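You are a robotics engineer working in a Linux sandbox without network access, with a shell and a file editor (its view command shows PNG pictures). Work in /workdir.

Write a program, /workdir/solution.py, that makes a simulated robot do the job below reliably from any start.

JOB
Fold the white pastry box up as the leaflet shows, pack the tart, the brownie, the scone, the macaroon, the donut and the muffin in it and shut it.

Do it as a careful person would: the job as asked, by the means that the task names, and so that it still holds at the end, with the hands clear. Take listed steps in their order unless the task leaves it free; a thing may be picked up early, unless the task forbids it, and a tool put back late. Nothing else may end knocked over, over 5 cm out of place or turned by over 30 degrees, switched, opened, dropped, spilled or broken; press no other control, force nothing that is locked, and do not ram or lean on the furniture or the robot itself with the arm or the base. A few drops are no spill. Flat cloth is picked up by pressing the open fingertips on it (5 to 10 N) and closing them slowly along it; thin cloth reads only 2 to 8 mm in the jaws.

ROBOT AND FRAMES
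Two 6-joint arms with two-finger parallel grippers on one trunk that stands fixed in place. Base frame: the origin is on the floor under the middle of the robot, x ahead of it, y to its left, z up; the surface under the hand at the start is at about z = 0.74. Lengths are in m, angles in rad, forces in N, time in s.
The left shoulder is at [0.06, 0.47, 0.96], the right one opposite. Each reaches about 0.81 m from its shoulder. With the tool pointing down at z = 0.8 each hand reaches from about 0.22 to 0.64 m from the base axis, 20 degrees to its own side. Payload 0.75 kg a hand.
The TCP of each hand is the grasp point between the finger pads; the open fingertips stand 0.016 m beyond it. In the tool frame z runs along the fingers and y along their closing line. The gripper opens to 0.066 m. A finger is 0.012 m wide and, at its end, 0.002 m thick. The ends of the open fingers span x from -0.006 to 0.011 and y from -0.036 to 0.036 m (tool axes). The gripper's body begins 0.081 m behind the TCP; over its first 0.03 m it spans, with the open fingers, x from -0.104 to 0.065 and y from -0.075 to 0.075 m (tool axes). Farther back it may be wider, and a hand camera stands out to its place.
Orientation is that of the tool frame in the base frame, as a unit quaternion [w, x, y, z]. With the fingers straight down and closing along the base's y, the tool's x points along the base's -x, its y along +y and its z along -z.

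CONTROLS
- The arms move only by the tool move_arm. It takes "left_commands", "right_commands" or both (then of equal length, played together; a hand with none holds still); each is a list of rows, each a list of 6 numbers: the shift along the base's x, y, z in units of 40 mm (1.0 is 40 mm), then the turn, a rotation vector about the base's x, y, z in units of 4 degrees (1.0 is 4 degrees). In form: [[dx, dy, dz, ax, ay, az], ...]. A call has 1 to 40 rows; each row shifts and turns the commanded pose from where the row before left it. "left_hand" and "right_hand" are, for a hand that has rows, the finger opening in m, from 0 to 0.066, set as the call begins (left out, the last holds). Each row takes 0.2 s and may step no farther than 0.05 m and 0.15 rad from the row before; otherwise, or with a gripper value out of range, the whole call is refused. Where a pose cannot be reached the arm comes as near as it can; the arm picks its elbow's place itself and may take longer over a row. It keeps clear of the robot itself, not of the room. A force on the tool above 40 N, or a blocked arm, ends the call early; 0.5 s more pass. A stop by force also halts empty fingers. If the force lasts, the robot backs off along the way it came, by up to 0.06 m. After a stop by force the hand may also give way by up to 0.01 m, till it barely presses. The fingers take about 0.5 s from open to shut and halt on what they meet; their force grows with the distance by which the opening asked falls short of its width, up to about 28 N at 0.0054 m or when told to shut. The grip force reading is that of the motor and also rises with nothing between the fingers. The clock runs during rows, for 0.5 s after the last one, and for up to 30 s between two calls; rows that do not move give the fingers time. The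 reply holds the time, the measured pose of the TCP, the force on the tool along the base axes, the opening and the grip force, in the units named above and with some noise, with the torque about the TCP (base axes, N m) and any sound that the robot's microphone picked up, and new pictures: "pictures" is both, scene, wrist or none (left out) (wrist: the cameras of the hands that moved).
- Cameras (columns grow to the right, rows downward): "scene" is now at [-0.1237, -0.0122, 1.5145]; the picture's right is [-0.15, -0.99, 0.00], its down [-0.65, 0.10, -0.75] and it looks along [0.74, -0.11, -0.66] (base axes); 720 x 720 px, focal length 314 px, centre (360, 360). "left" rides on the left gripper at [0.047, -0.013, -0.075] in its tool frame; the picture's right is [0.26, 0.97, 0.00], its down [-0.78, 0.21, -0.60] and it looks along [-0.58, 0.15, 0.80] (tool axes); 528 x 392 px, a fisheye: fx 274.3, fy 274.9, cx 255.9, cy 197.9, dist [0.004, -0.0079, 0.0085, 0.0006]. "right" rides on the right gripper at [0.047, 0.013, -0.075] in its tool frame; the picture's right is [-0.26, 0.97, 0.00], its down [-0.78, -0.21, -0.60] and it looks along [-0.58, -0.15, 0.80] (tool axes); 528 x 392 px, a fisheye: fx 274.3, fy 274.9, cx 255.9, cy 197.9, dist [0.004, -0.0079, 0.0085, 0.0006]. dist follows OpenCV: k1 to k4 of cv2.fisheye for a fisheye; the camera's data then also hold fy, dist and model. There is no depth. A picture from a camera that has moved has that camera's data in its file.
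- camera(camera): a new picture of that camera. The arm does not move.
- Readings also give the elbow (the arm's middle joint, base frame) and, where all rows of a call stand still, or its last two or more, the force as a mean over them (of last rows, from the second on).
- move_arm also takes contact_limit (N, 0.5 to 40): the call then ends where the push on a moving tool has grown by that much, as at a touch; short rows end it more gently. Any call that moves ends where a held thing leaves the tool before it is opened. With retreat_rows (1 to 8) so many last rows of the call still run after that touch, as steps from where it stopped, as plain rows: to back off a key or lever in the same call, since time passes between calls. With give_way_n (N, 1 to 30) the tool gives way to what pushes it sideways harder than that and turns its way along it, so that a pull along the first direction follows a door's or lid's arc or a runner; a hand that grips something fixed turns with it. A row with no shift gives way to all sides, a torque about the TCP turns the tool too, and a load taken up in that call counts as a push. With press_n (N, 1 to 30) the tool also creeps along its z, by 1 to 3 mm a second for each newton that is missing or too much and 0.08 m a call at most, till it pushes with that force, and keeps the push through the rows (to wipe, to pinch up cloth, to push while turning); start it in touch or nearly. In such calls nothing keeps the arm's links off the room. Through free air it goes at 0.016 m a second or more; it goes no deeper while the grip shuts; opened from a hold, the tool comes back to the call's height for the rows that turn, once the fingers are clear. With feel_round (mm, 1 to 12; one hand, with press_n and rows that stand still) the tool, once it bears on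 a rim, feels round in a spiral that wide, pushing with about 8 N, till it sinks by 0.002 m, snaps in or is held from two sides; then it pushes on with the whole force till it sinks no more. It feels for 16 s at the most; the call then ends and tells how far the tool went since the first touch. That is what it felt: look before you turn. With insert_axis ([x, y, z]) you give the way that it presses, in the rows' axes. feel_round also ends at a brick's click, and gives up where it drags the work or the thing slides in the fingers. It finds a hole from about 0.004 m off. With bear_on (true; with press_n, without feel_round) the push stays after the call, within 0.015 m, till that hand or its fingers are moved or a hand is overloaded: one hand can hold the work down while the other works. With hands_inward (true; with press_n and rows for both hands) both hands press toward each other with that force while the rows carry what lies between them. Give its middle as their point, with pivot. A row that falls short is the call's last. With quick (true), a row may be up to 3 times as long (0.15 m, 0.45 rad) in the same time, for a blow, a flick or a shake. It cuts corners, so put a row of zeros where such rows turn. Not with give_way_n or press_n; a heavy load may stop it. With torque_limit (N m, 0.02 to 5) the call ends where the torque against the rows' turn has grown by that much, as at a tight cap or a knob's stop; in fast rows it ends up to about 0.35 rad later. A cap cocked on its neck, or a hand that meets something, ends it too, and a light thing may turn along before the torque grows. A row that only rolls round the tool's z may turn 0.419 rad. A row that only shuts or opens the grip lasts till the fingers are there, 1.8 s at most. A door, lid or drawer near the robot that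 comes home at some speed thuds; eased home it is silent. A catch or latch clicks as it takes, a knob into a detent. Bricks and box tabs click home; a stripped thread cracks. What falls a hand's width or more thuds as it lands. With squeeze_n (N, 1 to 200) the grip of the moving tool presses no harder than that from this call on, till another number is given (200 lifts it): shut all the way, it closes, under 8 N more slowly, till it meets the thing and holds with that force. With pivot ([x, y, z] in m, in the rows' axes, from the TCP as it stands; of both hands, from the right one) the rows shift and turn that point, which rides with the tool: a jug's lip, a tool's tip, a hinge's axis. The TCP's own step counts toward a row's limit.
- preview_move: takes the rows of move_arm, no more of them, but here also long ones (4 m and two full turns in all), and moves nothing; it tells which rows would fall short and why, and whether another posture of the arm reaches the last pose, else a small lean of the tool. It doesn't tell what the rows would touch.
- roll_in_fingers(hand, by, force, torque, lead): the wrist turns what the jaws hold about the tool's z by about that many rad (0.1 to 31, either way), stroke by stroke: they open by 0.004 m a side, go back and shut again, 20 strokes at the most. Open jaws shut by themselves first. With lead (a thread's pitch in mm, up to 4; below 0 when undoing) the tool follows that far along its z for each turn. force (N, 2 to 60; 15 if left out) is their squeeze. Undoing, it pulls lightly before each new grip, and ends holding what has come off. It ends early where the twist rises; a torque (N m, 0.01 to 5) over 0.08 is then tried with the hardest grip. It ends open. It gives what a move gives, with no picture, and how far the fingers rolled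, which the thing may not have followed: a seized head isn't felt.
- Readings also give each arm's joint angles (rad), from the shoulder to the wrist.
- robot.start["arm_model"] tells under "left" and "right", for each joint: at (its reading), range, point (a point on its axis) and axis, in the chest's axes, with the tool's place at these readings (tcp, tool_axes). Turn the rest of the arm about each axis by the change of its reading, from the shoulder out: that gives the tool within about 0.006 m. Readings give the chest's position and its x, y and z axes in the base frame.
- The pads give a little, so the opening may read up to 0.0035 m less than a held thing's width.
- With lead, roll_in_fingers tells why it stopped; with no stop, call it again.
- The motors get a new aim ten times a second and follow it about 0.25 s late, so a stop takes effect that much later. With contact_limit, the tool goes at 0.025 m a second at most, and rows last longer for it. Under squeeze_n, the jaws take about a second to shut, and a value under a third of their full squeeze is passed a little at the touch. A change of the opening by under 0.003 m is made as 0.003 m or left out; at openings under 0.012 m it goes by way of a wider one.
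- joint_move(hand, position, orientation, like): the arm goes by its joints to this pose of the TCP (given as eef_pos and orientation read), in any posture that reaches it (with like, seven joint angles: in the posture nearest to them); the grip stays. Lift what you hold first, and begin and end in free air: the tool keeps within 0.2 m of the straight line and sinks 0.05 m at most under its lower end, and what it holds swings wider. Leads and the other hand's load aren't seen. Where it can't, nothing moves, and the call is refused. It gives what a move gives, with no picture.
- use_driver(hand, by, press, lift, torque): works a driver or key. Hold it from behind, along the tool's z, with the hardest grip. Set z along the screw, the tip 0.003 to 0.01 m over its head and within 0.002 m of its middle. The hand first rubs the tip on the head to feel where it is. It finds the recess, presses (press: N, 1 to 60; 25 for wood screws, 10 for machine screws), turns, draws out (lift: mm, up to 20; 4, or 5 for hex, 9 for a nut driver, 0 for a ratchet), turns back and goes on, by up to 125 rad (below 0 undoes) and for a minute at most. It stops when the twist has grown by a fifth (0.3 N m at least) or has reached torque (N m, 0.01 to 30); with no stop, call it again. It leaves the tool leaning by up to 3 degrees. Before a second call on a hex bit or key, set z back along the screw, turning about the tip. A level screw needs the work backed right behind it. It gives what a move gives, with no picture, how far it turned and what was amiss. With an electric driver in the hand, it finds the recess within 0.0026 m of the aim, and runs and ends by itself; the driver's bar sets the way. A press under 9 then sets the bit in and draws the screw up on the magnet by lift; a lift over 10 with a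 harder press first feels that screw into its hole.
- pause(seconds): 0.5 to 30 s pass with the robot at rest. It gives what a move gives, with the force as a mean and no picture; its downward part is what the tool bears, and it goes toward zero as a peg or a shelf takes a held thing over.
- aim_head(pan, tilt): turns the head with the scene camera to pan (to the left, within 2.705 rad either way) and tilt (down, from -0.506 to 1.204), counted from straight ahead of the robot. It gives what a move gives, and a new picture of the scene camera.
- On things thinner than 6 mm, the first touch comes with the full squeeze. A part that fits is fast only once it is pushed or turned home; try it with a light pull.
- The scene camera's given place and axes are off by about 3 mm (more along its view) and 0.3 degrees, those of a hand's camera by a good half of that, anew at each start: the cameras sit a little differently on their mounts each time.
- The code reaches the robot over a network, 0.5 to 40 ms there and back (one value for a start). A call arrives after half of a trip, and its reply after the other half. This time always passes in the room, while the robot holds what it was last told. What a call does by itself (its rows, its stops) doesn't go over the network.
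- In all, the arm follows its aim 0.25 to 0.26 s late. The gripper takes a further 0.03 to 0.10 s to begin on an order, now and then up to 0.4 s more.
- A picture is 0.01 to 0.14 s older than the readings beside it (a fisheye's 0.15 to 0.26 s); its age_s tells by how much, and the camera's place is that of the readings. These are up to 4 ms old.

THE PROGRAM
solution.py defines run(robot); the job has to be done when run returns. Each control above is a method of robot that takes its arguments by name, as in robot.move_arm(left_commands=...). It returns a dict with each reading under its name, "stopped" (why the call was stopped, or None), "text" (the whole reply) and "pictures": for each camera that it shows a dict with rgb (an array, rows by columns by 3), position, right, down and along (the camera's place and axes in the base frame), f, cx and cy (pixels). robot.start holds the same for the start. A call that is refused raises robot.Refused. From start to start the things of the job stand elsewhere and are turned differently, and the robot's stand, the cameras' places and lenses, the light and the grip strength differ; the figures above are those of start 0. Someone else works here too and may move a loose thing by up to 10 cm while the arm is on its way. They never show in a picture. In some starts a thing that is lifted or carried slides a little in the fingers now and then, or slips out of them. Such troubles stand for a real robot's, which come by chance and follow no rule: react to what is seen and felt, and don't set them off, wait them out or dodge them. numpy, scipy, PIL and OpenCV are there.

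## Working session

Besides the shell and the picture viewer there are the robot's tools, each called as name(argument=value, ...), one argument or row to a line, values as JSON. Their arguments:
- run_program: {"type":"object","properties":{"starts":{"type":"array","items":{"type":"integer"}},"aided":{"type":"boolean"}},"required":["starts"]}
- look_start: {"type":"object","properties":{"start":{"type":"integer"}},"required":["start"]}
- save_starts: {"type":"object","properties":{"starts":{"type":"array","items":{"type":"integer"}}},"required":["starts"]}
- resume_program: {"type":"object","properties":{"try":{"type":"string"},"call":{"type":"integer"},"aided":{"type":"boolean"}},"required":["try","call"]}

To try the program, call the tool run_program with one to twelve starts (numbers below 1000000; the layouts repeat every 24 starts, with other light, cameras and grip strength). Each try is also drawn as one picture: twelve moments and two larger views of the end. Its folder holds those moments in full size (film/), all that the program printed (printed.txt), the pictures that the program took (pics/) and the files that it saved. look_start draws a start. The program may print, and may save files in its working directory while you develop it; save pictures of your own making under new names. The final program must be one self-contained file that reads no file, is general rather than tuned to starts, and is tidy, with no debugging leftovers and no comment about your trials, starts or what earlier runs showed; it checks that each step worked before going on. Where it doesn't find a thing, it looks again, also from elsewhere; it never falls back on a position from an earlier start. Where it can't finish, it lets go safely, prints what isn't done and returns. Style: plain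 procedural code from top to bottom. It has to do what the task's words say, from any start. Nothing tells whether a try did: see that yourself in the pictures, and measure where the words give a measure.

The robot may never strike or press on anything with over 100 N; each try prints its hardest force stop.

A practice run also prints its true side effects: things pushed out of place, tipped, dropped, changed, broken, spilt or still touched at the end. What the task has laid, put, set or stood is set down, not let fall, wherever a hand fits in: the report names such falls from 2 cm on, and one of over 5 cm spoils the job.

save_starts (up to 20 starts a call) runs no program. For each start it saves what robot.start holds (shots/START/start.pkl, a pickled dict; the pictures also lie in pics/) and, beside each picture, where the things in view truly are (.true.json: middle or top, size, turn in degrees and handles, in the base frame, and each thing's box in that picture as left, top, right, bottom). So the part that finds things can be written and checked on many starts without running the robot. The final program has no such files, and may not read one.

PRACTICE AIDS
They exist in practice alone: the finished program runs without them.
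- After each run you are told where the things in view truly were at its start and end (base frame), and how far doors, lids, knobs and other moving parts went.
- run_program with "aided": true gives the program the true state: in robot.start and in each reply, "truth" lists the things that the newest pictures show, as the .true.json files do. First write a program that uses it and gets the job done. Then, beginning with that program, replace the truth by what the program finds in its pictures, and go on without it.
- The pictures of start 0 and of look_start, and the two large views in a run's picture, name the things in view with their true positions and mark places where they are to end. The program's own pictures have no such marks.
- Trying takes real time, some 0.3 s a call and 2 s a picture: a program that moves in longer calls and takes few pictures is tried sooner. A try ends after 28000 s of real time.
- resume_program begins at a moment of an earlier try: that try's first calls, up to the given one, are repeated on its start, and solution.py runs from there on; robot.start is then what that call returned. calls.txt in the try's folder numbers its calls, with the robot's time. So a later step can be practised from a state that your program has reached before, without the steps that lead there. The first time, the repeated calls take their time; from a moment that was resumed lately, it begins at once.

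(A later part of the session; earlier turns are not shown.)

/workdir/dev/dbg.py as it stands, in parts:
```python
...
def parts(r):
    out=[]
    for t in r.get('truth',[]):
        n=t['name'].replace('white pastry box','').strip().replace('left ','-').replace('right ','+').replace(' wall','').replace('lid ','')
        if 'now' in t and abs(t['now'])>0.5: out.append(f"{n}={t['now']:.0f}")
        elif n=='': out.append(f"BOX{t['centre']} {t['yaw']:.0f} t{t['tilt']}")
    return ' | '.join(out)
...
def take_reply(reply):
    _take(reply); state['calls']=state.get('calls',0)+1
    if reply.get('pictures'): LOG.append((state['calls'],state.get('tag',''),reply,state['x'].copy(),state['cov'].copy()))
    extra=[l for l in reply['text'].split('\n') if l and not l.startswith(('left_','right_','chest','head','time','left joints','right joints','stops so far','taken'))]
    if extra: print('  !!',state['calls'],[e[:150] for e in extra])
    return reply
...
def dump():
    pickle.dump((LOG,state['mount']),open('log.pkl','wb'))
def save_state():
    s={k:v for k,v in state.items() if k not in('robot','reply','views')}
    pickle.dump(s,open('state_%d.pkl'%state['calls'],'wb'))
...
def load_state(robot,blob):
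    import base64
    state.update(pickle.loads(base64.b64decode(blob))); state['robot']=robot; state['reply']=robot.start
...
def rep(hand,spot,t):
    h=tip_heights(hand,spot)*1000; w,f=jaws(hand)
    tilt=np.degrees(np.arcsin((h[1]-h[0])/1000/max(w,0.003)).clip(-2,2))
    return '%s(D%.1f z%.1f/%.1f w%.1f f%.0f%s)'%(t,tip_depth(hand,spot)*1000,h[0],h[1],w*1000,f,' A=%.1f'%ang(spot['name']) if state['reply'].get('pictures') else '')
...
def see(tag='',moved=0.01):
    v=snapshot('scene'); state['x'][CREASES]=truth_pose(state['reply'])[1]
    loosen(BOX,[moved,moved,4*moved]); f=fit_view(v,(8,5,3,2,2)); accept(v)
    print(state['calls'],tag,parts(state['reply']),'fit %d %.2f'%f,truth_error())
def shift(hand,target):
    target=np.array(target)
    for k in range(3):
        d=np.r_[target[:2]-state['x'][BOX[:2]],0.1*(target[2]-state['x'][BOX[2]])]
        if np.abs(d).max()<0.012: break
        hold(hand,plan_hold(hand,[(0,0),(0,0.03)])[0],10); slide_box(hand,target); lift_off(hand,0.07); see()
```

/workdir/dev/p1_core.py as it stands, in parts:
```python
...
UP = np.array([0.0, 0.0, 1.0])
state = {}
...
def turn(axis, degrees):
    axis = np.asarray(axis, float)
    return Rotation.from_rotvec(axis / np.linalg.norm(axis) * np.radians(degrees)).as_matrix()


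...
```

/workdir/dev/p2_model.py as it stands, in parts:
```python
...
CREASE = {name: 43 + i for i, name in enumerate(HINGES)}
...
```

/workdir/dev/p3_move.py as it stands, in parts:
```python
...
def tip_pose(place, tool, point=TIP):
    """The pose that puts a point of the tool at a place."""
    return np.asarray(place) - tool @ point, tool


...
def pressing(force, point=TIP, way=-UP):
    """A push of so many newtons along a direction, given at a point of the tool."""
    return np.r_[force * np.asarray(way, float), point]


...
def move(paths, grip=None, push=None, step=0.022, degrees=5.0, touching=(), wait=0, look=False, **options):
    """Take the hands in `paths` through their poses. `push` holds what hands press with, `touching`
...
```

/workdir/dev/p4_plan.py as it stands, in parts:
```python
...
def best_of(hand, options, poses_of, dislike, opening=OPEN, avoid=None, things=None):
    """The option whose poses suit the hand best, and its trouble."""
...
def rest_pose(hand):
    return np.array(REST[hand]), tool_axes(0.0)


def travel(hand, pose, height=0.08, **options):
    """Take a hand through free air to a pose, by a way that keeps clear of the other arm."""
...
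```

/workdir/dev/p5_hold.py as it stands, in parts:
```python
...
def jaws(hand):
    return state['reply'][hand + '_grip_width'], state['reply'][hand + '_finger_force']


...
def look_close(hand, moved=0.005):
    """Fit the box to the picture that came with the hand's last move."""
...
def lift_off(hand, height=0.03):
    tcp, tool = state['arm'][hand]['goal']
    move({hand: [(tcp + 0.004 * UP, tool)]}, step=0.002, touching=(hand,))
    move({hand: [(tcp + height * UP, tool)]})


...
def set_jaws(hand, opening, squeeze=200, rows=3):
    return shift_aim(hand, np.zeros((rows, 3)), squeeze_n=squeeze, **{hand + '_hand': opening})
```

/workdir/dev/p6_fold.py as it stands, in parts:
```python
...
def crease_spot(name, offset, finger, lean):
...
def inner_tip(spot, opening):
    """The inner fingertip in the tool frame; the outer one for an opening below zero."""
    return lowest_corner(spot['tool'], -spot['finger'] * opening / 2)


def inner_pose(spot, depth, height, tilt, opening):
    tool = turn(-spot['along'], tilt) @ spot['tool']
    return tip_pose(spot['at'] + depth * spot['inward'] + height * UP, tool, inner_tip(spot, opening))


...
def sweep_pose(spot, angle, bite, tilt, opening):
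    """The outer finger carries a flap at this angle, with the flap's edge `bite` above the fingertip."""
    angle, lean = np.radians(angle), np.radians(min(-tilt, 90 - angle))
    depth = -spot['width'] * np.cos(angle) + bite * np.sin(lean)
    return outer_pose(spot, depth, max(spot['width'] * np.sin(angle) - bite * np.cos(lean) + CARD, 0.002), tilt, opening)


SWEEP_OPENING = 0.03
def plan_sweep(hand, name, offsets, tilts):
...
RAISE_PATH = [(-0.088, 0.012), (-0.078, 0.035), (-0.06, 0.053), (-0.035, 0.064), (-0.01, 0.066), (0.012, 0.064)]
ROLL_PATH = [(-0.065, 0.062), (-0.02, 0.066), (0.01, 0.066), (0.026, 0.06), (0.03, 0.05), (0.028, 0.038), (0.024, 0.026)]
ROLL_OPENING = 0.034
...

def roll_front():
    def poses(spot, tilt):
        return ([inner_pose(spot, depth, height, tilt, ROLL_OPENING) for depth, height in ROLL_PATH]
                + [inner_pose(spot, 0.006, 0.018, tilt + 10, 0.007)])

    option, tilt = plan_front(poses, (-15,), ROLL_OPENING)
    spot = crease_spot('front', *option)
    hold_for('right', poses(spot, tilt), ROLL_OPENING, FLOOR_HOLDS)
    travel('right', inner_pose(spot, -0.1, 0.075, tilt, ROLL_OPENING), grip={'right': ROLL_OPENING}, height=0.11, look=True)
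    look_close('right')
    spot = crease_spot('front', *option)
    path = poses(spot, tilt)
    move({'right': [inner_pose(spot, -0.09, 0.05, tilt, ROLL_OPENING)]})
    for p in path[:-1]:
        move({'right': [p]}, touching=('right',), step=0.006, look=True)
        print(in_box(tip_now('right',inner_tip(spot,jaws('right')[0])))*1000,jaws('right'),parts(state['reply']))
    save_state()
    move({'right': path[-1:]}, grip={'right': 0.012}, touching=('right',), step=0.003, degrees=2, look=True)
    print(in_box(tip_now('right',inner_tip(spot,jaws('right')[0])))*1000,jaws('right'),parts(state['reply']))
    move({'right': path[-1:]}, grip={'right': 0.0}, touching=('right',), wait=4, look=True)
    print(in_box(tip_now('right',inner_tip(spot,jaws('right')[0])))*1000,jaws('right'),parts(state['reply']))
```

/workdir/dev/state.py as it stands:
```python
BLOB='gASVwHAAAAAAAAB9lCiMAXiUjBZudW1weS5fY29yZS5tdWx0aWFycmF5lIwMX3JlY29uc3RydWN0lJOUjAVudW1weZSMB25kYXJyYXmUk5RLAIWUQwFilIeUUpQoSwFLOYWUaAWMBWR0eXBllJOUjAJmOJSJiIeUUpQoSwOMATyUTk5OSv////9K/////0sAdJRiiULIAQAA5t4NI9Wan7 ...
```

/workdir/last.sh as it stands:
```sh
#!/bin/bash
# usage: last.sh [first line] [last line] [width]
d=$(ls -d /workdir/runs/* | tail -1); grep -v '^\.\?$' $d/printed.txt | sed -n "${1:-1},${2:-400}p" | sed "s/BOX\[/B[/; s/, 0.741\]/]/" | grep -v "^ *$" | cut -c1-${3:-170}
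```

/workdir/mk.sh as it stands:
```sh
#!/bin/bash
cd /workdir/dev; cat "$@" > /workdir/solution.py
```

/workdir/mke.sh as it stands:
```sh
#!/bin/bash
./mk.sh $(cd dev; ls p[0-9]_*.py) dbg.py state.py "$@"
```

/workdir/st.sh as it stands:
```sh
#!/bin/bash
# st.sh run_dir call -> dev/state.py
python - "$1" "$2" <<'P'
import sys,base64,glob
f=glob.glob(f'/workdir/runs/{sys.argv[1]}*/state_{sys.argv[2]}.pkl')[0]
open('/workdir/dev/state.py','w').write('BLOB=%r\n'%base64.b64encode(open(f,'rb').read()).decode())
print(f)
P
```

```bash
cd /workdir && ./last.sh 1 140 400 | sed -E 's/ \| [-+]back ear=[0-9]+//g' | cut -c1-200
```

```text
157  B[0.41, 0.259] -6 t0 | wall top=1 | front=-1 | +front ear=78 | -front ear=78 | +side=76 | -side=78 fit 306 0.94 [-1.9  4.3  9.2]
tip (-1, 0.05, 0, 20) 0.5929373355376943
   look 61 0.74 step [ 2.6 -0.  11.3] vs truth [ 0.8  4.2 19.9]
  grasp (0.0008, 30.5)
B[0.407, 0.229, 0.817] -6 t45 | wall top=4 | -side=82 | front=41 | -front ear=79 | +front ear=78 | back=-5 (0.0008, 30.5)
168  B[0.41, 0.262] -6 t0 | -side=78 | front=8 | -front ear=77 | +front ear=78 fit 232 0.87 [-2.   5.3  4.6]
175  B[0.408, 0.219] -4 t0 | -side=77 | +side=76 | -front ear=77 | +front ear=77 | front=9 fit 359 0.95 [-1.5  5.4  7.7]
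front (-0.025, 1, -10, -32) 0.7722776135864828
   hold [-0.5 21.7 18.3] 0.19242546741825542 0.0574298318047438
   look 61 0.52 step [ 1.1 -0.3 10.1] vs truth [-1.   5.8 15.5]
[ -25.5 -179.4   40.1] B[0.409, 0.218] -4 t0 | inner=3 | wall top=4 | front=30 | -front ear=77 | -side=77 | +side=76
[ -24.8 -163.6   53.4] B[0.409, 0.218] -4 t0 | inner=6 | wall top=6 | front=39 | -front ear=77 | -side=77 | +side=76
[ -24.7 -136.8   65.2] B[0.409, 0.218] -4 t0 | inner=5 | wall top=6 | front=60 | -front ear=80 | -side=75 | +side=74
[ -25.7 -112.    68.4] B[0.409, 0.218] -4 t0 | inner=4 | wall top=5 | front=81 | -front ear=87 | -side=74 | +side=73
[-25.2 -90.3  67.2] B[0.409, 0.218] -4 t0 | inner=2 | wall top=4 | front=100 | -front ear=123 | -side=74 | +side=73
B[0.409, 0.218] -4 t0 | inner=1 | wall top=1 | -side=73 | +side=72 | front=47
187  B[0.409, 0.218] -4 t0 | inner=1 | wall top=1 | -side=73 | +side=72 | front=47 fit 229 0.92 [-2.1  5.7  6.8]
196  B[0.406, 0.156] -4 t0 | -side=73 | front=45 | -front ear=78 | +side=72 | wall top=1 | +front ear=78 | inner=1 fit 357 0.97 [-0.7  5.8  7.8]
front (-0.05, 1, -20, -15) 0.5825468405858295
   hold [-0.5 23.4 18. ] 0.08653408753326848 0.06709246289505716
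   look 29 0.50 step [ 0.5  0.2 -5.9] vs truth [-0.7  6.6  2.2]
[ -50.3 -170.5   62.4] (0.034, 0.0) B[0.406, 0.155] -4 t0 | inner=1 | wall top=1 | -front ear=78 | front=58 | -side=73 | +side=72
[ -50.6 -125.1   65.8] (0.034, 0.1) B[0.406, 0.155] -4 t0 | -front ear=87 | inner=3 | wall top=3 | front=82 | -side=73 | +side=72
[-50.8 -96.1  64.8] (0.0338, 0.0) B[0.406, 0.155] -4 t0 | -front ear=117 | wall top=5 | inner=4 | front=98 | -side=73 | +side=72
[-50.4 -79.2  60.4] (0.0338, 0.1) B[0.406, 0.155] -4 t0 | -front ear=141 | wall top=5 | inner=4 | front=114 | -side=68 | +side=68
[-50.1 -72.6  56.2] (0.034, 0.2) B[0.406, 0.155] -4 t0 | -front ear=153 | wall top=6 | inner=4 | front=120 | -side=66 | +side=66
[-48.  -73.2  47.1] (0.0343, 0.6) B[0.406, 0.155] -4 t0 | -front ear=157 | wall top=3 | front=126 | inner=2 | -side=64 | +side=63
[-47.5 -74.1  40.2] (0.034, 0.2) B[0.406, 0.155] -4 t0 | -front ear=157 | wall top=1 | front=131 | inner=2 | -side=56 | +side=56
[-47.9 -96.   21.6] (0.0119, 0.1) B[0.406, 0.155] -4 t0 | -front ear=138 | front=120 | wall top=1 | inner=1 | -side=55 | +side=54
[ -48.3 -101.7   19.6] (0.0, 24.5) B[0.406, 0.155] -4 t0 | -front ear=124 | front=110 | wall top=1 | inner=1 | -side=57 | +side=56
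210  B[0.406, 0.155] -4 t0 | -front ear=124 | front=110 | wall top=1 | inner=1 | -side=57 | +side=56 fit 258 0.92 [-1.3  5.8 10.2]
```

```bash
cd /workdir
python - <<'P'
s=open('dev/p6_fold.py').read()
s=s.replace('''def roll_front():''','''def hook_pose(spot, angle, tilt, grasp=0.02, slope=None):
    """The jaws hold the inner wall, `grasp` from the top crease, while the front wall stands at `angle`."""
    top = spot['at'] + 0.054 * (np.sin(np.radians(angle)) * UP - np.cos(np.radians(angle)) * spot['inward'])
    outward = turn(-spot['along'], tilt if slope is None else slope) @ UP
    return tip_pose(top + grasp * outward, turn(-spot['along'], tilt) @ spot['tool'])


def hook_front(most=62):
    """Crease the wall's top: the left hand takes the inner wall by its faces and tilts it toward the lid."""
    angle = np.degrees(state['x'][CREASE['front']])
    option, trouble = best_of('left', product((0.0, 0.015, -0.015), (1, -1), range(-20, 21, 10)),
                              lambda *o: [hook_pose(crease_spot('front', *o), angle - 8, tilt) for tilt in (-15, 10, 35, most)],
                              lambda offset, finger, lean: (offset / 0.1) ** 2 + (lean / 40) ** 2, 0.01)
    print('hook',option,trouble)
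    travel('left', hook_pose(crease_spot('front', *option), angle, -15, 0.065, angle - 80), height=0.11, grip={'left': 0.06}, squeeze_n=200, look=True)
    look_close('left')
    spot = crease_spot('front', *option)
    move({'left': [hook_pose(spot, angle, -15, 0.022, angle - 85)]}, step=0.01)
    set_jaws('left', 0.0, 200, 5)
    print('  grasp',jaws('left'))
    for tilt in (10,35,most):
        move({'left': [hook_pose(spot, angle - 8, t) for t in np.linspace(tilt-20,tilt,5)]}, touching=('left',), degrees=6, look=True)
        print(jaws('left'),parts(state['reply']))
    move({'left': [hook_pose(spot, angle, tilt) for tilt in range(most - 7, 9, -7)]}, touching=('left',), degrees=7.1)
    set_jaws('left', 0.035)
    move({'left': [hook_pose(spot, angle, 10, 0.075)]})


def roll_front():''')
open('dev/p6_fold.py','w').write(s)
P
./st.sh 039 187
cat > dev/e18.py <<'E'
def run(robot):
    load_state(robot,BLOB)
    travel('right',rest_pose('right'),height=0.12); lift_off('left',0.07)
    hook_front(); see(); save_state()
    shift('left',(0.395,0.155,0.0)); save_state()
    roll_front(); see(); save_state()
    dump()
    print(' '*3500)
E
./mke.sh e18.py
```

```text
/workdir/runs/039_start5/state_187.pkl
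```

resume_program(
  try="039_start5",
  call=187,
  aided=true,
)

```text
start 5: the program ran to its end; ended at 406 s after 33 calls; force stops 0; side effects: tart box is still touched; tart box inner is still touched; picture: runs/040_start5/film.png
truly, at the start (base frame, m): white pastry box middle [0.415, 0.226, 0.741], turned -4.0 degrees; tart middle [0.314, -0.241, 0.751], turned -155.0 degrees; white pastry box inside top [0.415, 0.227, 0.742], turned -4.0 degrees; brownie middle [0.333, -0.323, 0.751], turned -35.0 degrees; scone middle [0.337, -0.135, 0.753], turned -80.0 degrees; macaroon middle [0.547, -0.065, 0.754], turned -7.0 degrees; donut middle [0.428, -0.306, 0.75], turned 150.0 degrees; muffin middle [0.493, -0.182, 0.755], turned 65.0 degrees; white pastry box left front ear middle [0.28, 0.103, 0.741], turned to -0.0 degrees (shut 90.0, open 0.0); white pastry box front wall middle [0.406, 0.095, 0.741], turned to -0.0 degrees (shut 90.0, open 0.0); white pastry box wall top middle [0.405, 0.067, 0.741], turned to -0.0 degrees (shut 90.0, open 0.0); white pastry box inner wall middle [0.403, 0.039, 0.741], turned to -0.0 degrees (shut 90.0, open 0.0); white pastry box left side middle [0.288, 0.234, 0.741], turned to 0.0 degrees (shut 90.0, open 0.0); white pastry box right front ear middle [0.533, 0.086, 0.741], turned to -0.0 degrees (shut 90.0, open 0.0); white pastry box right side middle [0.542, 0.217, 0.741], turned to 0.0 degrees (shut 90.0, open 0.0); white pastry box left back ear middle [0.298, 0.364, 0.741], turned to 0.0 degrees (shut 90.0, open 0.0)
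truly, at the end (base frame, m): white pastry box middle [0.404, 0.155, 0.741], turned -5.0 degrees; tart middle [0.314, -0.241, 0.751], turned -155.0 degrees; white pastry box inside top [0.404, 0.156, 0.742], turned -5.0 degrees; brownie middle [0.333, -0.323, 0.751], turned -35.0 degrees; scone middle [0.337, -0.135, 0.753], turned -80.0 degrees; macaroon middle [0.547, -0.065, 0.754], turned -7.0 degrees; donut middle [0.428, -0.306, 0.75], turned 150.0 degrees; muffin middle [0.493, -0.182, 0.755], turned 65.0 degrees; white pastry box wall top middle [0.397, 0.069, 0.792], turned to 9.9 degrees (shut 90.0, open 0.0); white pastry box left front ear middle [0.303, 0.086, 0.77], turned to 151.5 degrees (shut 90.0, open 0.0); white pastry box inner wall middle [0.399, 0.096, 0.797], turned to 53.5 degrees (shut 90.0, open 0.0); white pastry box front wall middle [0.396, 0.059, 0.766], turned to 109.9 degrees (shut 90.0, open 0.0); white pastry box back wall middle [0.414, 0.285, 0.741], turned to 0.0 degrees (shut 90.0, open 0.0); white pastry box left side middle [0.296, 0.163, 0.766], turned to 74.0 degrees (shut 90.0, open 0.0); white pastry box left back ear middle [0.331, 0.268, 0.773], turned to 79.1 degrees (shut 90.0, open 0.0); white pastry box right side middle [0.512, 0.146, 0.766], turned to 74.0 degrees (shut 90.0, open 0.0)
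truly, parts that move: white pastry box left front ear turns from 90 (shut) to 0 (open) degrees: -0 at the start, -0 to 151.5 on the way, 151.5 at the end; white pastry box front wall turns from 90 (shut) to 0 (open) degrees: -0 at the start, -0.7 to 109.9 on the way, 109.9 at the end; white pastry box wall top turns from 90 (shut) to 0 (open) degrees: -0 at the start, -0.2 to 17.4 on the way, 9.9 at the end; white pastry box inner wall turns from 90 (shut) to 0 (open) degrees: -0 at the start, -0.3 to 93.4 on the way, 53.5 at the end; white pastry box left side turns from 90 (shut) to 0 (open) degrees: 0 at the start, 0 to 82.9 on the way, 74 at the end; white pastry box right front ear turns from 90 (shut) to 0 (open) degrees: -0 at the start, -0 to 87.7 on the way, 78.2 at the end; white pastry box right side turns from 90 (shut) to 0 (open) degrees: 0 at the start, 0 to 78 on the way, 74 at the end; white pastry box left back ear turns from 90 (shut) to 0 (open) degrees: 0 at the start, 0 to 79.5 on the way, 79.1 at the end
```

```bash
cd /workdir && ./last.sh 1 140 400 | sed -E 's/ \| [-+]back ear=[0-9]+//g' | cut -c1-200
```

```text
hook (0.015, -1, -10) 0.43390111656980984
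   look 113 0.73 step [ 1.8 -0.2  4.3] vs truth [-0.5  5.7 12.4]
  grasp (0.0008, 30.8)
(0.0008, 31.3) B[0.41, 0.212] -4 t0 | inner=43 | wall top=17 | front=40 | +front ear=78 | -front ear=78 | +side=72 | -side=73
(0.0008, 31.2) B[0.413, 0.214] -5 t0 | inner=71 | wall top=17 | front=37 | +front ear=78 | -front ear=78 | +side=72 | -side=73
(0.0011, 31.2) B[0.414, 0.212] -5 t0 | inner=93 | wall top=16 | front=41 | +front ear=88 | -front ear=87 | +side=72 | -side=73
200  B[0.411, 0.224] -5 t0 | inner=47 | wall top=6 | front=36 | +front ear=78 | -front ear=78 | +side=72 | -side=73 fit 371 0.96 [-1.4  5.7  7.5]
206  B[0.403, 0.155] -5 t0 | -side=73 | +side=72 | front=38 | -front ear=78 | +front ear=78 | inner=47 | wall top=6 fit 382 0.87 [0.5 8.  9.3]
front (-0.05, 1, -20, -15) 0.6104670032508953
   hold [-0.5 23.3 18. ] 0.0994015182610725 0.06695617404531687
   look 31 0.47 step [ -0.3  -1.2 -10.8] vs truth [-0.3  7.3 -1.4]
[ -51.1 -167.5   62.4] (0.034, 0.0) B[0.404, 0.155] -5 t0 | inner=47 | wall top=6 | -front ear=78 | front=38 | -side=73 | +side=72
[ -50.  -122.    67.3] (0.034, 0.0) B[0.404, 0.155] -5 t0 | -front ear=81 | inner=54 | wall top=7 | front=64 | -side=73 | +side=72
[-49.8 -92.8  67. ] (0.034, 0.1) B[0.404, 0.155] -5 t0 | -front ear=98 | wall top=8 | inner=55 | front=89 | -side=73 | +side=72
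[-49.4 -76.6  62.3] (0.0338, 0.1) B[0.404, 0.155] -5 t0 | -front ear=124 | wall top=10 | inner=58 | front=100 | -side=74 | +side=74
[-48.9 -70.4  58.7] (0.0335, 0.1) B[0.404, 0.155] -5 t0 | -front ear=140 | wall top=11 | inner=58 | front=105 | -side=76 | +side=76
[-48.7 -69.1  58. ] (0.0338, 0.1) B[0.404, 0.155] -5 t0 | -front ear=145 | wall top=14 | inner=56 | front=106 | -side=77 | +side=77
[-48.8 -68.2  57.3] (0.0335, 0.0) B[0.404, 0.155] -5 t0 | -front ear=148 | wall top=16 | inner=54 | front=107 | -side=78 | +side=78
[-48.  -75.3  57.3] (0.0149, 9.4) B[0.404, 0.155] -5 t0 | -front ear=149 | wall top=7 | inner=65 | front=106 | -side=77 | +side=78
[-47.4 -83.4  55.9] (0.0, 23.9) B[0.404, 0.155] -5 t0 | wall top=10 | -front ear=152 | inner=54 | front=110 | -side=74 | +side=74
220  B[0.404, 0.155] -5 t0 | wall top=10 | -front ear=152 | inner=54 | front=110 | -side=74 | +side=74 fit 225 0.91 [-1.   6.1  7.4]
```

```bash
cd /workdir
python - <<'P'
s=open('dev/p6_fold.py').read()
s=s.replace("ROLL_PATH = [(-0.065, 0.062), (-0.02, 0.066), (0.01, 0.066), (0.026, 0.06), (0.03, 0.05), (0.028, 0.038), (0.024, 0.026)]",
"ROLL_PATH = [(-0.05, 0.068), (-0.006, 0.075), (0.016, 0.073), (0.026, 0.062), (0.029, 0.05), (0.026, 0.036), (0.02, 0.024)]")
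s=s.replace("travel('right', inner_pose(spot, -0.1, 0.075, tilt","travel('right', inner_pose(spot, -0.075, 0.075, tilt")
s=s.replace("    move({'right': [inner_pose(spot, -0.09, 0.05, tilt, ROLL_OPENING)]})\n","")
open('dev/p6_fold.py','w').write(s)
P
./st.sh 040 206
cat > dev/e18.py <<'E'
def run(robot):
    load_state(robot,BLOB)
    roll_front(); see(); save_state()
    dump()
    print(' '*3500)
E
./mke.sh e18.py
```

```text
/workdir/runs/040_start5/state_206.pkl
```

resume_program(
  try="040_start5",
  call=206,
  aided=true,
)

```text
start 5: the program ran to its end; ended at 405 s after 13 calls; force stops 1, the hardest at 40 N; side effects: tart box is still touched; tart box inner is still touched; picture: runs/041_start5/film.png
truly, at the start (base frame, m): white pastry box middle [0.415, 0.226, 0.741], turned -4.0 degrees; tart middle [0.314, -0.241, 0.751], turned -155.0 degrees; white pastry box inside top [0.415, 0.227, 0.742], turned -4.0 degrees; brownie middle [0.333, -0.323, 0.751], turned -35.0 degrees; scone middle [0.337, -0.135, 0.753], turned -80.0 degrees; macaroon middle [0.547, -0.065, 0.754], turned -7.0 degrees; donut middle [0.428, -0.306, 0.75], turned 150.0 degrees; muffin middle [0.493, -0.182, 0.755], turned 65.0 degrees; white pastry box left front ear middle [0.28, 0.103, 0.741], turned to -0.0 degrees (shut 90.0, open 0.0); white pastry box front wall middle [0.406, 0.095, 0.741], turned to -0.0 degrees (shut 90.0, open 0.0); white pastry box wall top middle [0.405, 0.067, 0.741], turned to -0.0 degrees (shut 90.0, open 0.0); white pastry box inner wall middle [0.403, 0.039, 0.741], turned to -0.0 degrees (shut 90.0, open 0.0); white pastry box left side middle [0.288, 0.234, 0.741], turned to 0.0 degrees (shut 90.0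, open 0.0); white pastry box right front ear middle [0.533, 0.086, 0.741], turned to -0.0 degrees (shut 90.0, open 0.0); white pastry box right side middle [0.542, 0.217, 0.741], turned to 0.0 degrees (shut 90.0, open 0.0); white pastry box left back ear middle [0.298, 0.364, 0.741], turned to 0.0 degrees (shut 90.0, open 0.0)
truly, at the end (base frame, m): white pastry box middle [0.404, 0.155, 0.741], turned -5.0 degrees; tart middle [0.314, -0.241, 0.751], turned -155.0 degrees; white pastry box inside top [0.404, 0.156, 0.742], turned -5.0 degrees; brownie middle [0.333, -0.323, 0.751], turned -35.0 degrees; scone middle [0.337, -0.135, 0.753], turned -80.0 degrees; macaroon middle [0.547, -0.065, 0.754], turned -7.0 degrees; muffin middle [0.493, -0.182, 0.755], turned 65.0 degrees; white pastry box wall top middle [0.397, 0.067, 0.793], turned to 11.5 degrees (shut 90.0, open 0.0); white pastry box inner wall middle [0.399, 0.093, 0.798], turned to 54.8 degrees (shut 90.0, open 0.0); white pastry box left front ear middle [0.308, 0.083, 0.77], turned to 142.0 degrees (shut 90.0, open 0.0); white pastry box front wall middle [0.396, 0.058, 0.766], turned to 106.4 degrees (shut 90.0, open 0.0); white pastry box back wall middle [0.414, 0.285, 0.741], turned to 0.0 degrees (shut 90.0, open 0.0); white pastry box left side middle [0.297, 0.164, 0.766], turned to 75.5 degrees (shut 90.0, open 0.0); white pastry box left back ear middle [0.332, 0.269, 0.773], turned to 79.1 degrees (shut 90.0, open 0.0); white pastry box right side middle [0.511, 0.146, 0.766], turned to 75.5 degrees (shut 90.0, open 0.0); white pastry box right back ear middle [0.493, 0.256, 0.773], turned to 79.2 degrees (shut 90.0, open 0.0)
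truly, parts that move: white pastry box left front ear turns from 90 (shut) to 0 (open) degrees: -0 at the start, -0 to 142 on the way, 142 at the end; white pastry box front wall turns from 90 (shut) to 0 (open) degrees: -0 at the start, -0 to 106.4 on the way, 106.4 at the end; white pastry box wall top turns from 90 (shut) to 0 (open) degrees: -0 at the start, -0 to 19 on the way, 11.5 at the end; white pastry box inner wall turns from 90 (shut) to 0 (open) degrees: -0 at the start, -0 to 93.4 on the way, 54.8 at the end; white pastry box left side turns from 90 (shut) to 0 (open) degrees: 0 at the start, 0 to 78.1 on the way, 75.5 at the end; white pastry box right front ear turns from 90 (shut) to 0 (open) degrees: -0 at the start, -0 to 87.7 on the way, 78.2 at the end; white pastry box right side turns from 90 (shut) to 0 (open) degrees: 0 at the start, 0 to 78.2 on the way, 75.5 at the end; white pastry box left back ear turns from 90 (shut) to 0 (open) degrees: 0 at the start, 0 to 79.4 on the way, 79.1 at the end
```

```bash
cd /workdir && ./last.sh 1 140 400 | sed -E 's/ \| [-+]back ear=[0-9]+//g' | cut -c1-200
```

```text
front (-0.05, 1, -20, -15) 0.6104670032508953
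   hold [-0.5 23.3 18. ] 0.0994015182610725 0.06695617404531687
   look 30 0.56 step [-0.4 -0.9  5.7] vs truth [-0.3  7.5 14.7]
[ -51.1 -152.5   68.2] (0.034, 0.1) B[0.403, 0.155] -5 t0 | inner=49 | wall top=6 | -front ear=78 | front=39 | -side=73 | +side=72
[ -50.  -108.3   75.3] (0.034, 0.1) B[0.404, 0.155] -5 t0 | inner=54 | -front ear=83 | wall top=7 | front=70 | -side=73 | +side=72
[-49.8 -87.3  73.4] (0.034, 0.0) B[0.404, 0.155] -5 t0 | -front ear=94 | inner=54 | wall top=7 | front=86 | -side=73 | +side=72
[-50.  -75.1  67.2] (0.034, 0.1) B[0.404, 0.155] -5 t0 | -front ear=109 | wall top=8 | inner=58 | front=95 | -side=76 | +side=75
[-49.  -70.8  64.9] (0.0327, 0.1) B[0.404, 0.155] -5 t0 | -front ear=114 | wall top=16 | inner=55 | front=96 | -side=77 | +side=77
[-48.6 -69.4  62.5] (0.0332, 0.1) B[0.404, 0.155] -5 t0 | -front ear=118 | wall top=18 | inner=57 | front=96 | -side=78 | +side=78
[-48.3 -69.   61.5] (0.0335, 0.0) B[0.404, 0.155] -5 t0 | -front ear=119 | wall top=19 | inner=58 | front=96 | -side=78 | +side=78
  !! 217 ['stopped in row 5 (right hand): the force on the tool passed its limit at 40 N (the readings are from after the stop); the commanded pose is now the me']
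[-45.4 -78.7  59.3] (0.02, 0.1) B[0.404, 0.155] -5 t0 | wall top=16 | -front ear=129 | inner=60 | front=99 | -side=78 | +side=78
[-45.  -83.3  57.6] (0.0, 24.4) B[0.404, 0.155] -5 t0 | wall top=12 | inner=55 | -front ear=142 | front=106 | -side=76 | +side=76
219  B[0.404, 0.155] -5 t0 | wall top=12 | inner=55 | -front ear=142 | front=106 | -side=76 | +side=76 fit 224 0.93 [-0.4  6.1 10.2]
```

```bash
cd /workdir
./st.sh 035 116
cat > dev/e19.py <<'E'
def run(robot):
    load_state(robot,BLOB); hand='left'; name='side+'
    option, tilt, poses = plan_sweep(hand, name, (0.0, 0.03), (-12,-6))
    spot=crease_spot(name,*option); finger=inner_tip(spot,-SWEEP_OPENING)
    travel(hand,sweep_pose(spot,45,0.014,tilt,SWEEP_OPENING),grip={hand:SWEEP_OPENING})
    for force,secs in ((12,0),(24,0),(24,25),(24,0)):
        poses=[sweep_pose(spot,a,0.014,tilt,SWEEP_OPENING) for a in range(60,161,10)]
        move({hand:poses},touching=(hand,),step=0.012)
        move({hand:poses[-1:]},push={hand:pressing(force,finger)},wait=4,look=True)
        print(force,rep(hand,spot,''),state['reply']['left_ft_force'],parts(state['reply']))
        if secs: take_reply(robot.pause(seconds=secs))
        move({hand:poses[-2::-1]},touching=(hand,),step=0.015,look=True,wait=2)
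        print('  set',parts(state['reply']))
    take_reply(robot.pause(seconds=25)); see()
    print(' '*3500)
E
./mke.sh e19.py
```

```text
/workdir/runs/035_start5/state_116.pkl
```

resume_program(
  try="035_start5",
  call=116,
  aided=true,
)

```text
start 5: the program ran to its end; ended at 279 s after 16 calls; force stops 0; side effects: tart box inner is still touched; tart box right side is still touched; picture: runs/042_start5/film.png
truly, at the start (base frame, m): white pastry box middle [0.415, 0.226, 0.741], turned -4.0 degrees; tart middle [0.314, -0.241, 0.751], turned -155.0 degrees; white pastry box inside top [0.415, 0.227, 0.742], turned -4.0 degrees; brownie middle [0.333, -0.323, 0.751], turned -35.0 degrees; scone middle [0.337, -0.135, 0.753], turned -80.0 degrees; macaroon middle [0.547, -0.065, 0.754], turned -7.0 degrees; donut middle [0.428, -0.306, 0.75], turned 150.0 degrees; muffin middle [0.493, -0.182, 0.755], turned 65.0 degrees; white pastry box left front ear middle [0.28, 0.103, 0.741], turned to -0.0 degrees (shut 90.0, open 0.0); white pastry box front wall middle [0.406, 0.095, 0.741], turned to -0.0 degrees (shut 90.0, open 0.0); white pastry box wall top middle [0.405, 0.067, 0.741], turned to -0.0 degrees (shut 90.0, open 0.0); white pastry box inner wall middle [0.403, 0.039, 0.741], turned to -0.0 degrees (shut 90.0, open 0.0); white pastry box left side middle [0.288, 0.234, 0.741], turned to 0.0 degrees (shut 90.0, open 0.0); white pastry box right front ear middle [0.533, 0.086, 0.741], turned to -0.0 degrees (shut 90.0, open 0.0); white pastry box right side middle [0.542, 0.217, 0.741], turned to 0.0 degrees (shut 90.0, open 0.0); white pastry box left back ear middle [0.298, 0.364, 0.741], turned to 0.0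 degrees (shut 90.0, open 0.0)
truly, at the end (base frame, m): white pastry box middle [0.403, 0.263, 0.741], turned -4.0 degrees; tart middle [0.314, -0.241, 0.751], turned -155.0 degrees; white pastry box inside top [0.403, 0.264, 0.742], turned -4.0 degrees; brownie middle [0.333, -0.323, 0.751], turned -35.0 degrees; scone middle [0.337, -0.135, 0.753], turned -80.0 degrees; macaroon middle [0.547, -0.065, 0.754], turned -7.0 degrees; donut middle [0.428, -0.306, 0.75], turned 150.0 degrees; white pastry box inner wall middle [0.388, 0.076, 0.741], turned to 0.3 degrees (shut 90.0, open 0.0); white pastry box wall top middle [0.391, 0.104, 0.741], turned to -0.1 degrees (shut 90.0, open 0.0); white pastry box right side middle [0.506, 0.255, 0.767], turned to 85.2 degrees (shut 90.0, open 0.0); white pastry box front wall middle [0.393, 0.132, 0.741], turned to -0.2 degrees (shut 90.0, open 0.0); white pastry box right back ear middle [0.535, 0.374, 0.765], turned to -46.9 degrees (shut 90.0, open 0.0); white pastry box left front ear middle [0.286, 0.14, 0.766], turned to -0.5 degrees (shut 90.0, open 0.0); white pastry box right front ear middle [0.517, 0.131, 0.765], turned to -46.9 degrees (shut 90.0, open 0.0); white pastry box back wall middle [0.413, 0.393, 0.741], turned to 0.0 degrees (shut 90.0, open 0.0); white pastry box left side middle [0.296, 0.271, 0.766], turned to 77.0 degrees (shut 90.0, open 0.0)
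truly, parts that move: white pastry box left front ear turns from 90 (shut) to 0 (open) degrees: -0 at the start, -11.2 to -0 on the way, -0.5 at the end; white pastry box front wall turns from 90 (shut) to 0 (open) degrees: -0 at the start, -0.2 to 0.5 on the way, -0.2 at the end; white pastry box wall top turns from 90 (shut) to 0 (open) degrees: -0 at the start, -0.3 to 0.2 on the way, -0.1 at the end; white pastry box inner wall turns from 90 (shut) to 0 (open) degrees: -0 at the start, -0 to 0.3 on the way, 0.3 at the end; white pastry box left side turns from 90 (shut) to 0 (open) degrees: 0 at the start, 0 to 147.9 on the way, 77 at the end; white pastry box right front ear turns from 90 (shut) to 0 (open) degrees: -0 at the start, -81.7 to -0 on the way, -46.9 at the end; white pastry box right side turns from 90 (shut) to 0 (open) degrees: 0 at the start, 0 to 167.2 on the way, 85.2 at the end; white pastry box left back ear turns from 90 (shut) to 0 (open) degrees: 0 at the start, -11.3 to 0 on the way, -0.4 at the end
```

```bash
cd /workdir && ./last.sh 1 140 200
```

```text
sweep side+ (0.03, -1, 10, -6) 0.2103450795677759
12 (D60.3 z21.6/18.7 w30.5 f2 A=148.8) [8.9, -3.0, 12.8] B[0.409, 0.26] -6 t0 | +side=149 | +back ear=-15 | +front ear=-14 | -side=77
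  set B[0.407, 0.261] -6 t0 | +side=83 | +back ear=-3 | +front ear=-3 | -side=77
24 (D62.4 z19.8/17.0 w30.8 f2 A=151.2) [9.6, -4.1, 22.1] B[0.407, 0.261] -6 t0 | +side=151 | +back ear=-20 | +front ear=-20 | -side=77
  set B[0.407, 0.261] -6 t0 | +side=86 | +back ear=-7 | +front ear=-7 | -side=77
24 (D62.4 z18.9/16.1 w31.1 f4 A=152.0) [12.1, -4.7, 19.4] B[0.407, 0.261] -5 t0 | +side=152 | +back ear=-23 | +front ear=-22 | -side=77
  set B[0.405, 0.262] -5 t0 | +side=90 | +back ear=-47 | +front ear=-47 | -side=77
24 (D68.7 z13.1/9.9 w31.1 f4 A=163.6) [10.8, -5.5, 10.3] B[0.403, 0.262] -5 t0 | +side=164 | +back ear=-68 | +front ear=-67 | -side=77
  set B[0.403, 0.263] -4 t0 | +side=86 | +back ear=-47 | +front ear=-47 | -side=77
132  B[0.403, 0.263] -4 t0 | +side=85 | +back ear=-47 | +front ear=-47 | -side=77 fit 355 0.96 [-2.1  5.2  7.7]
```

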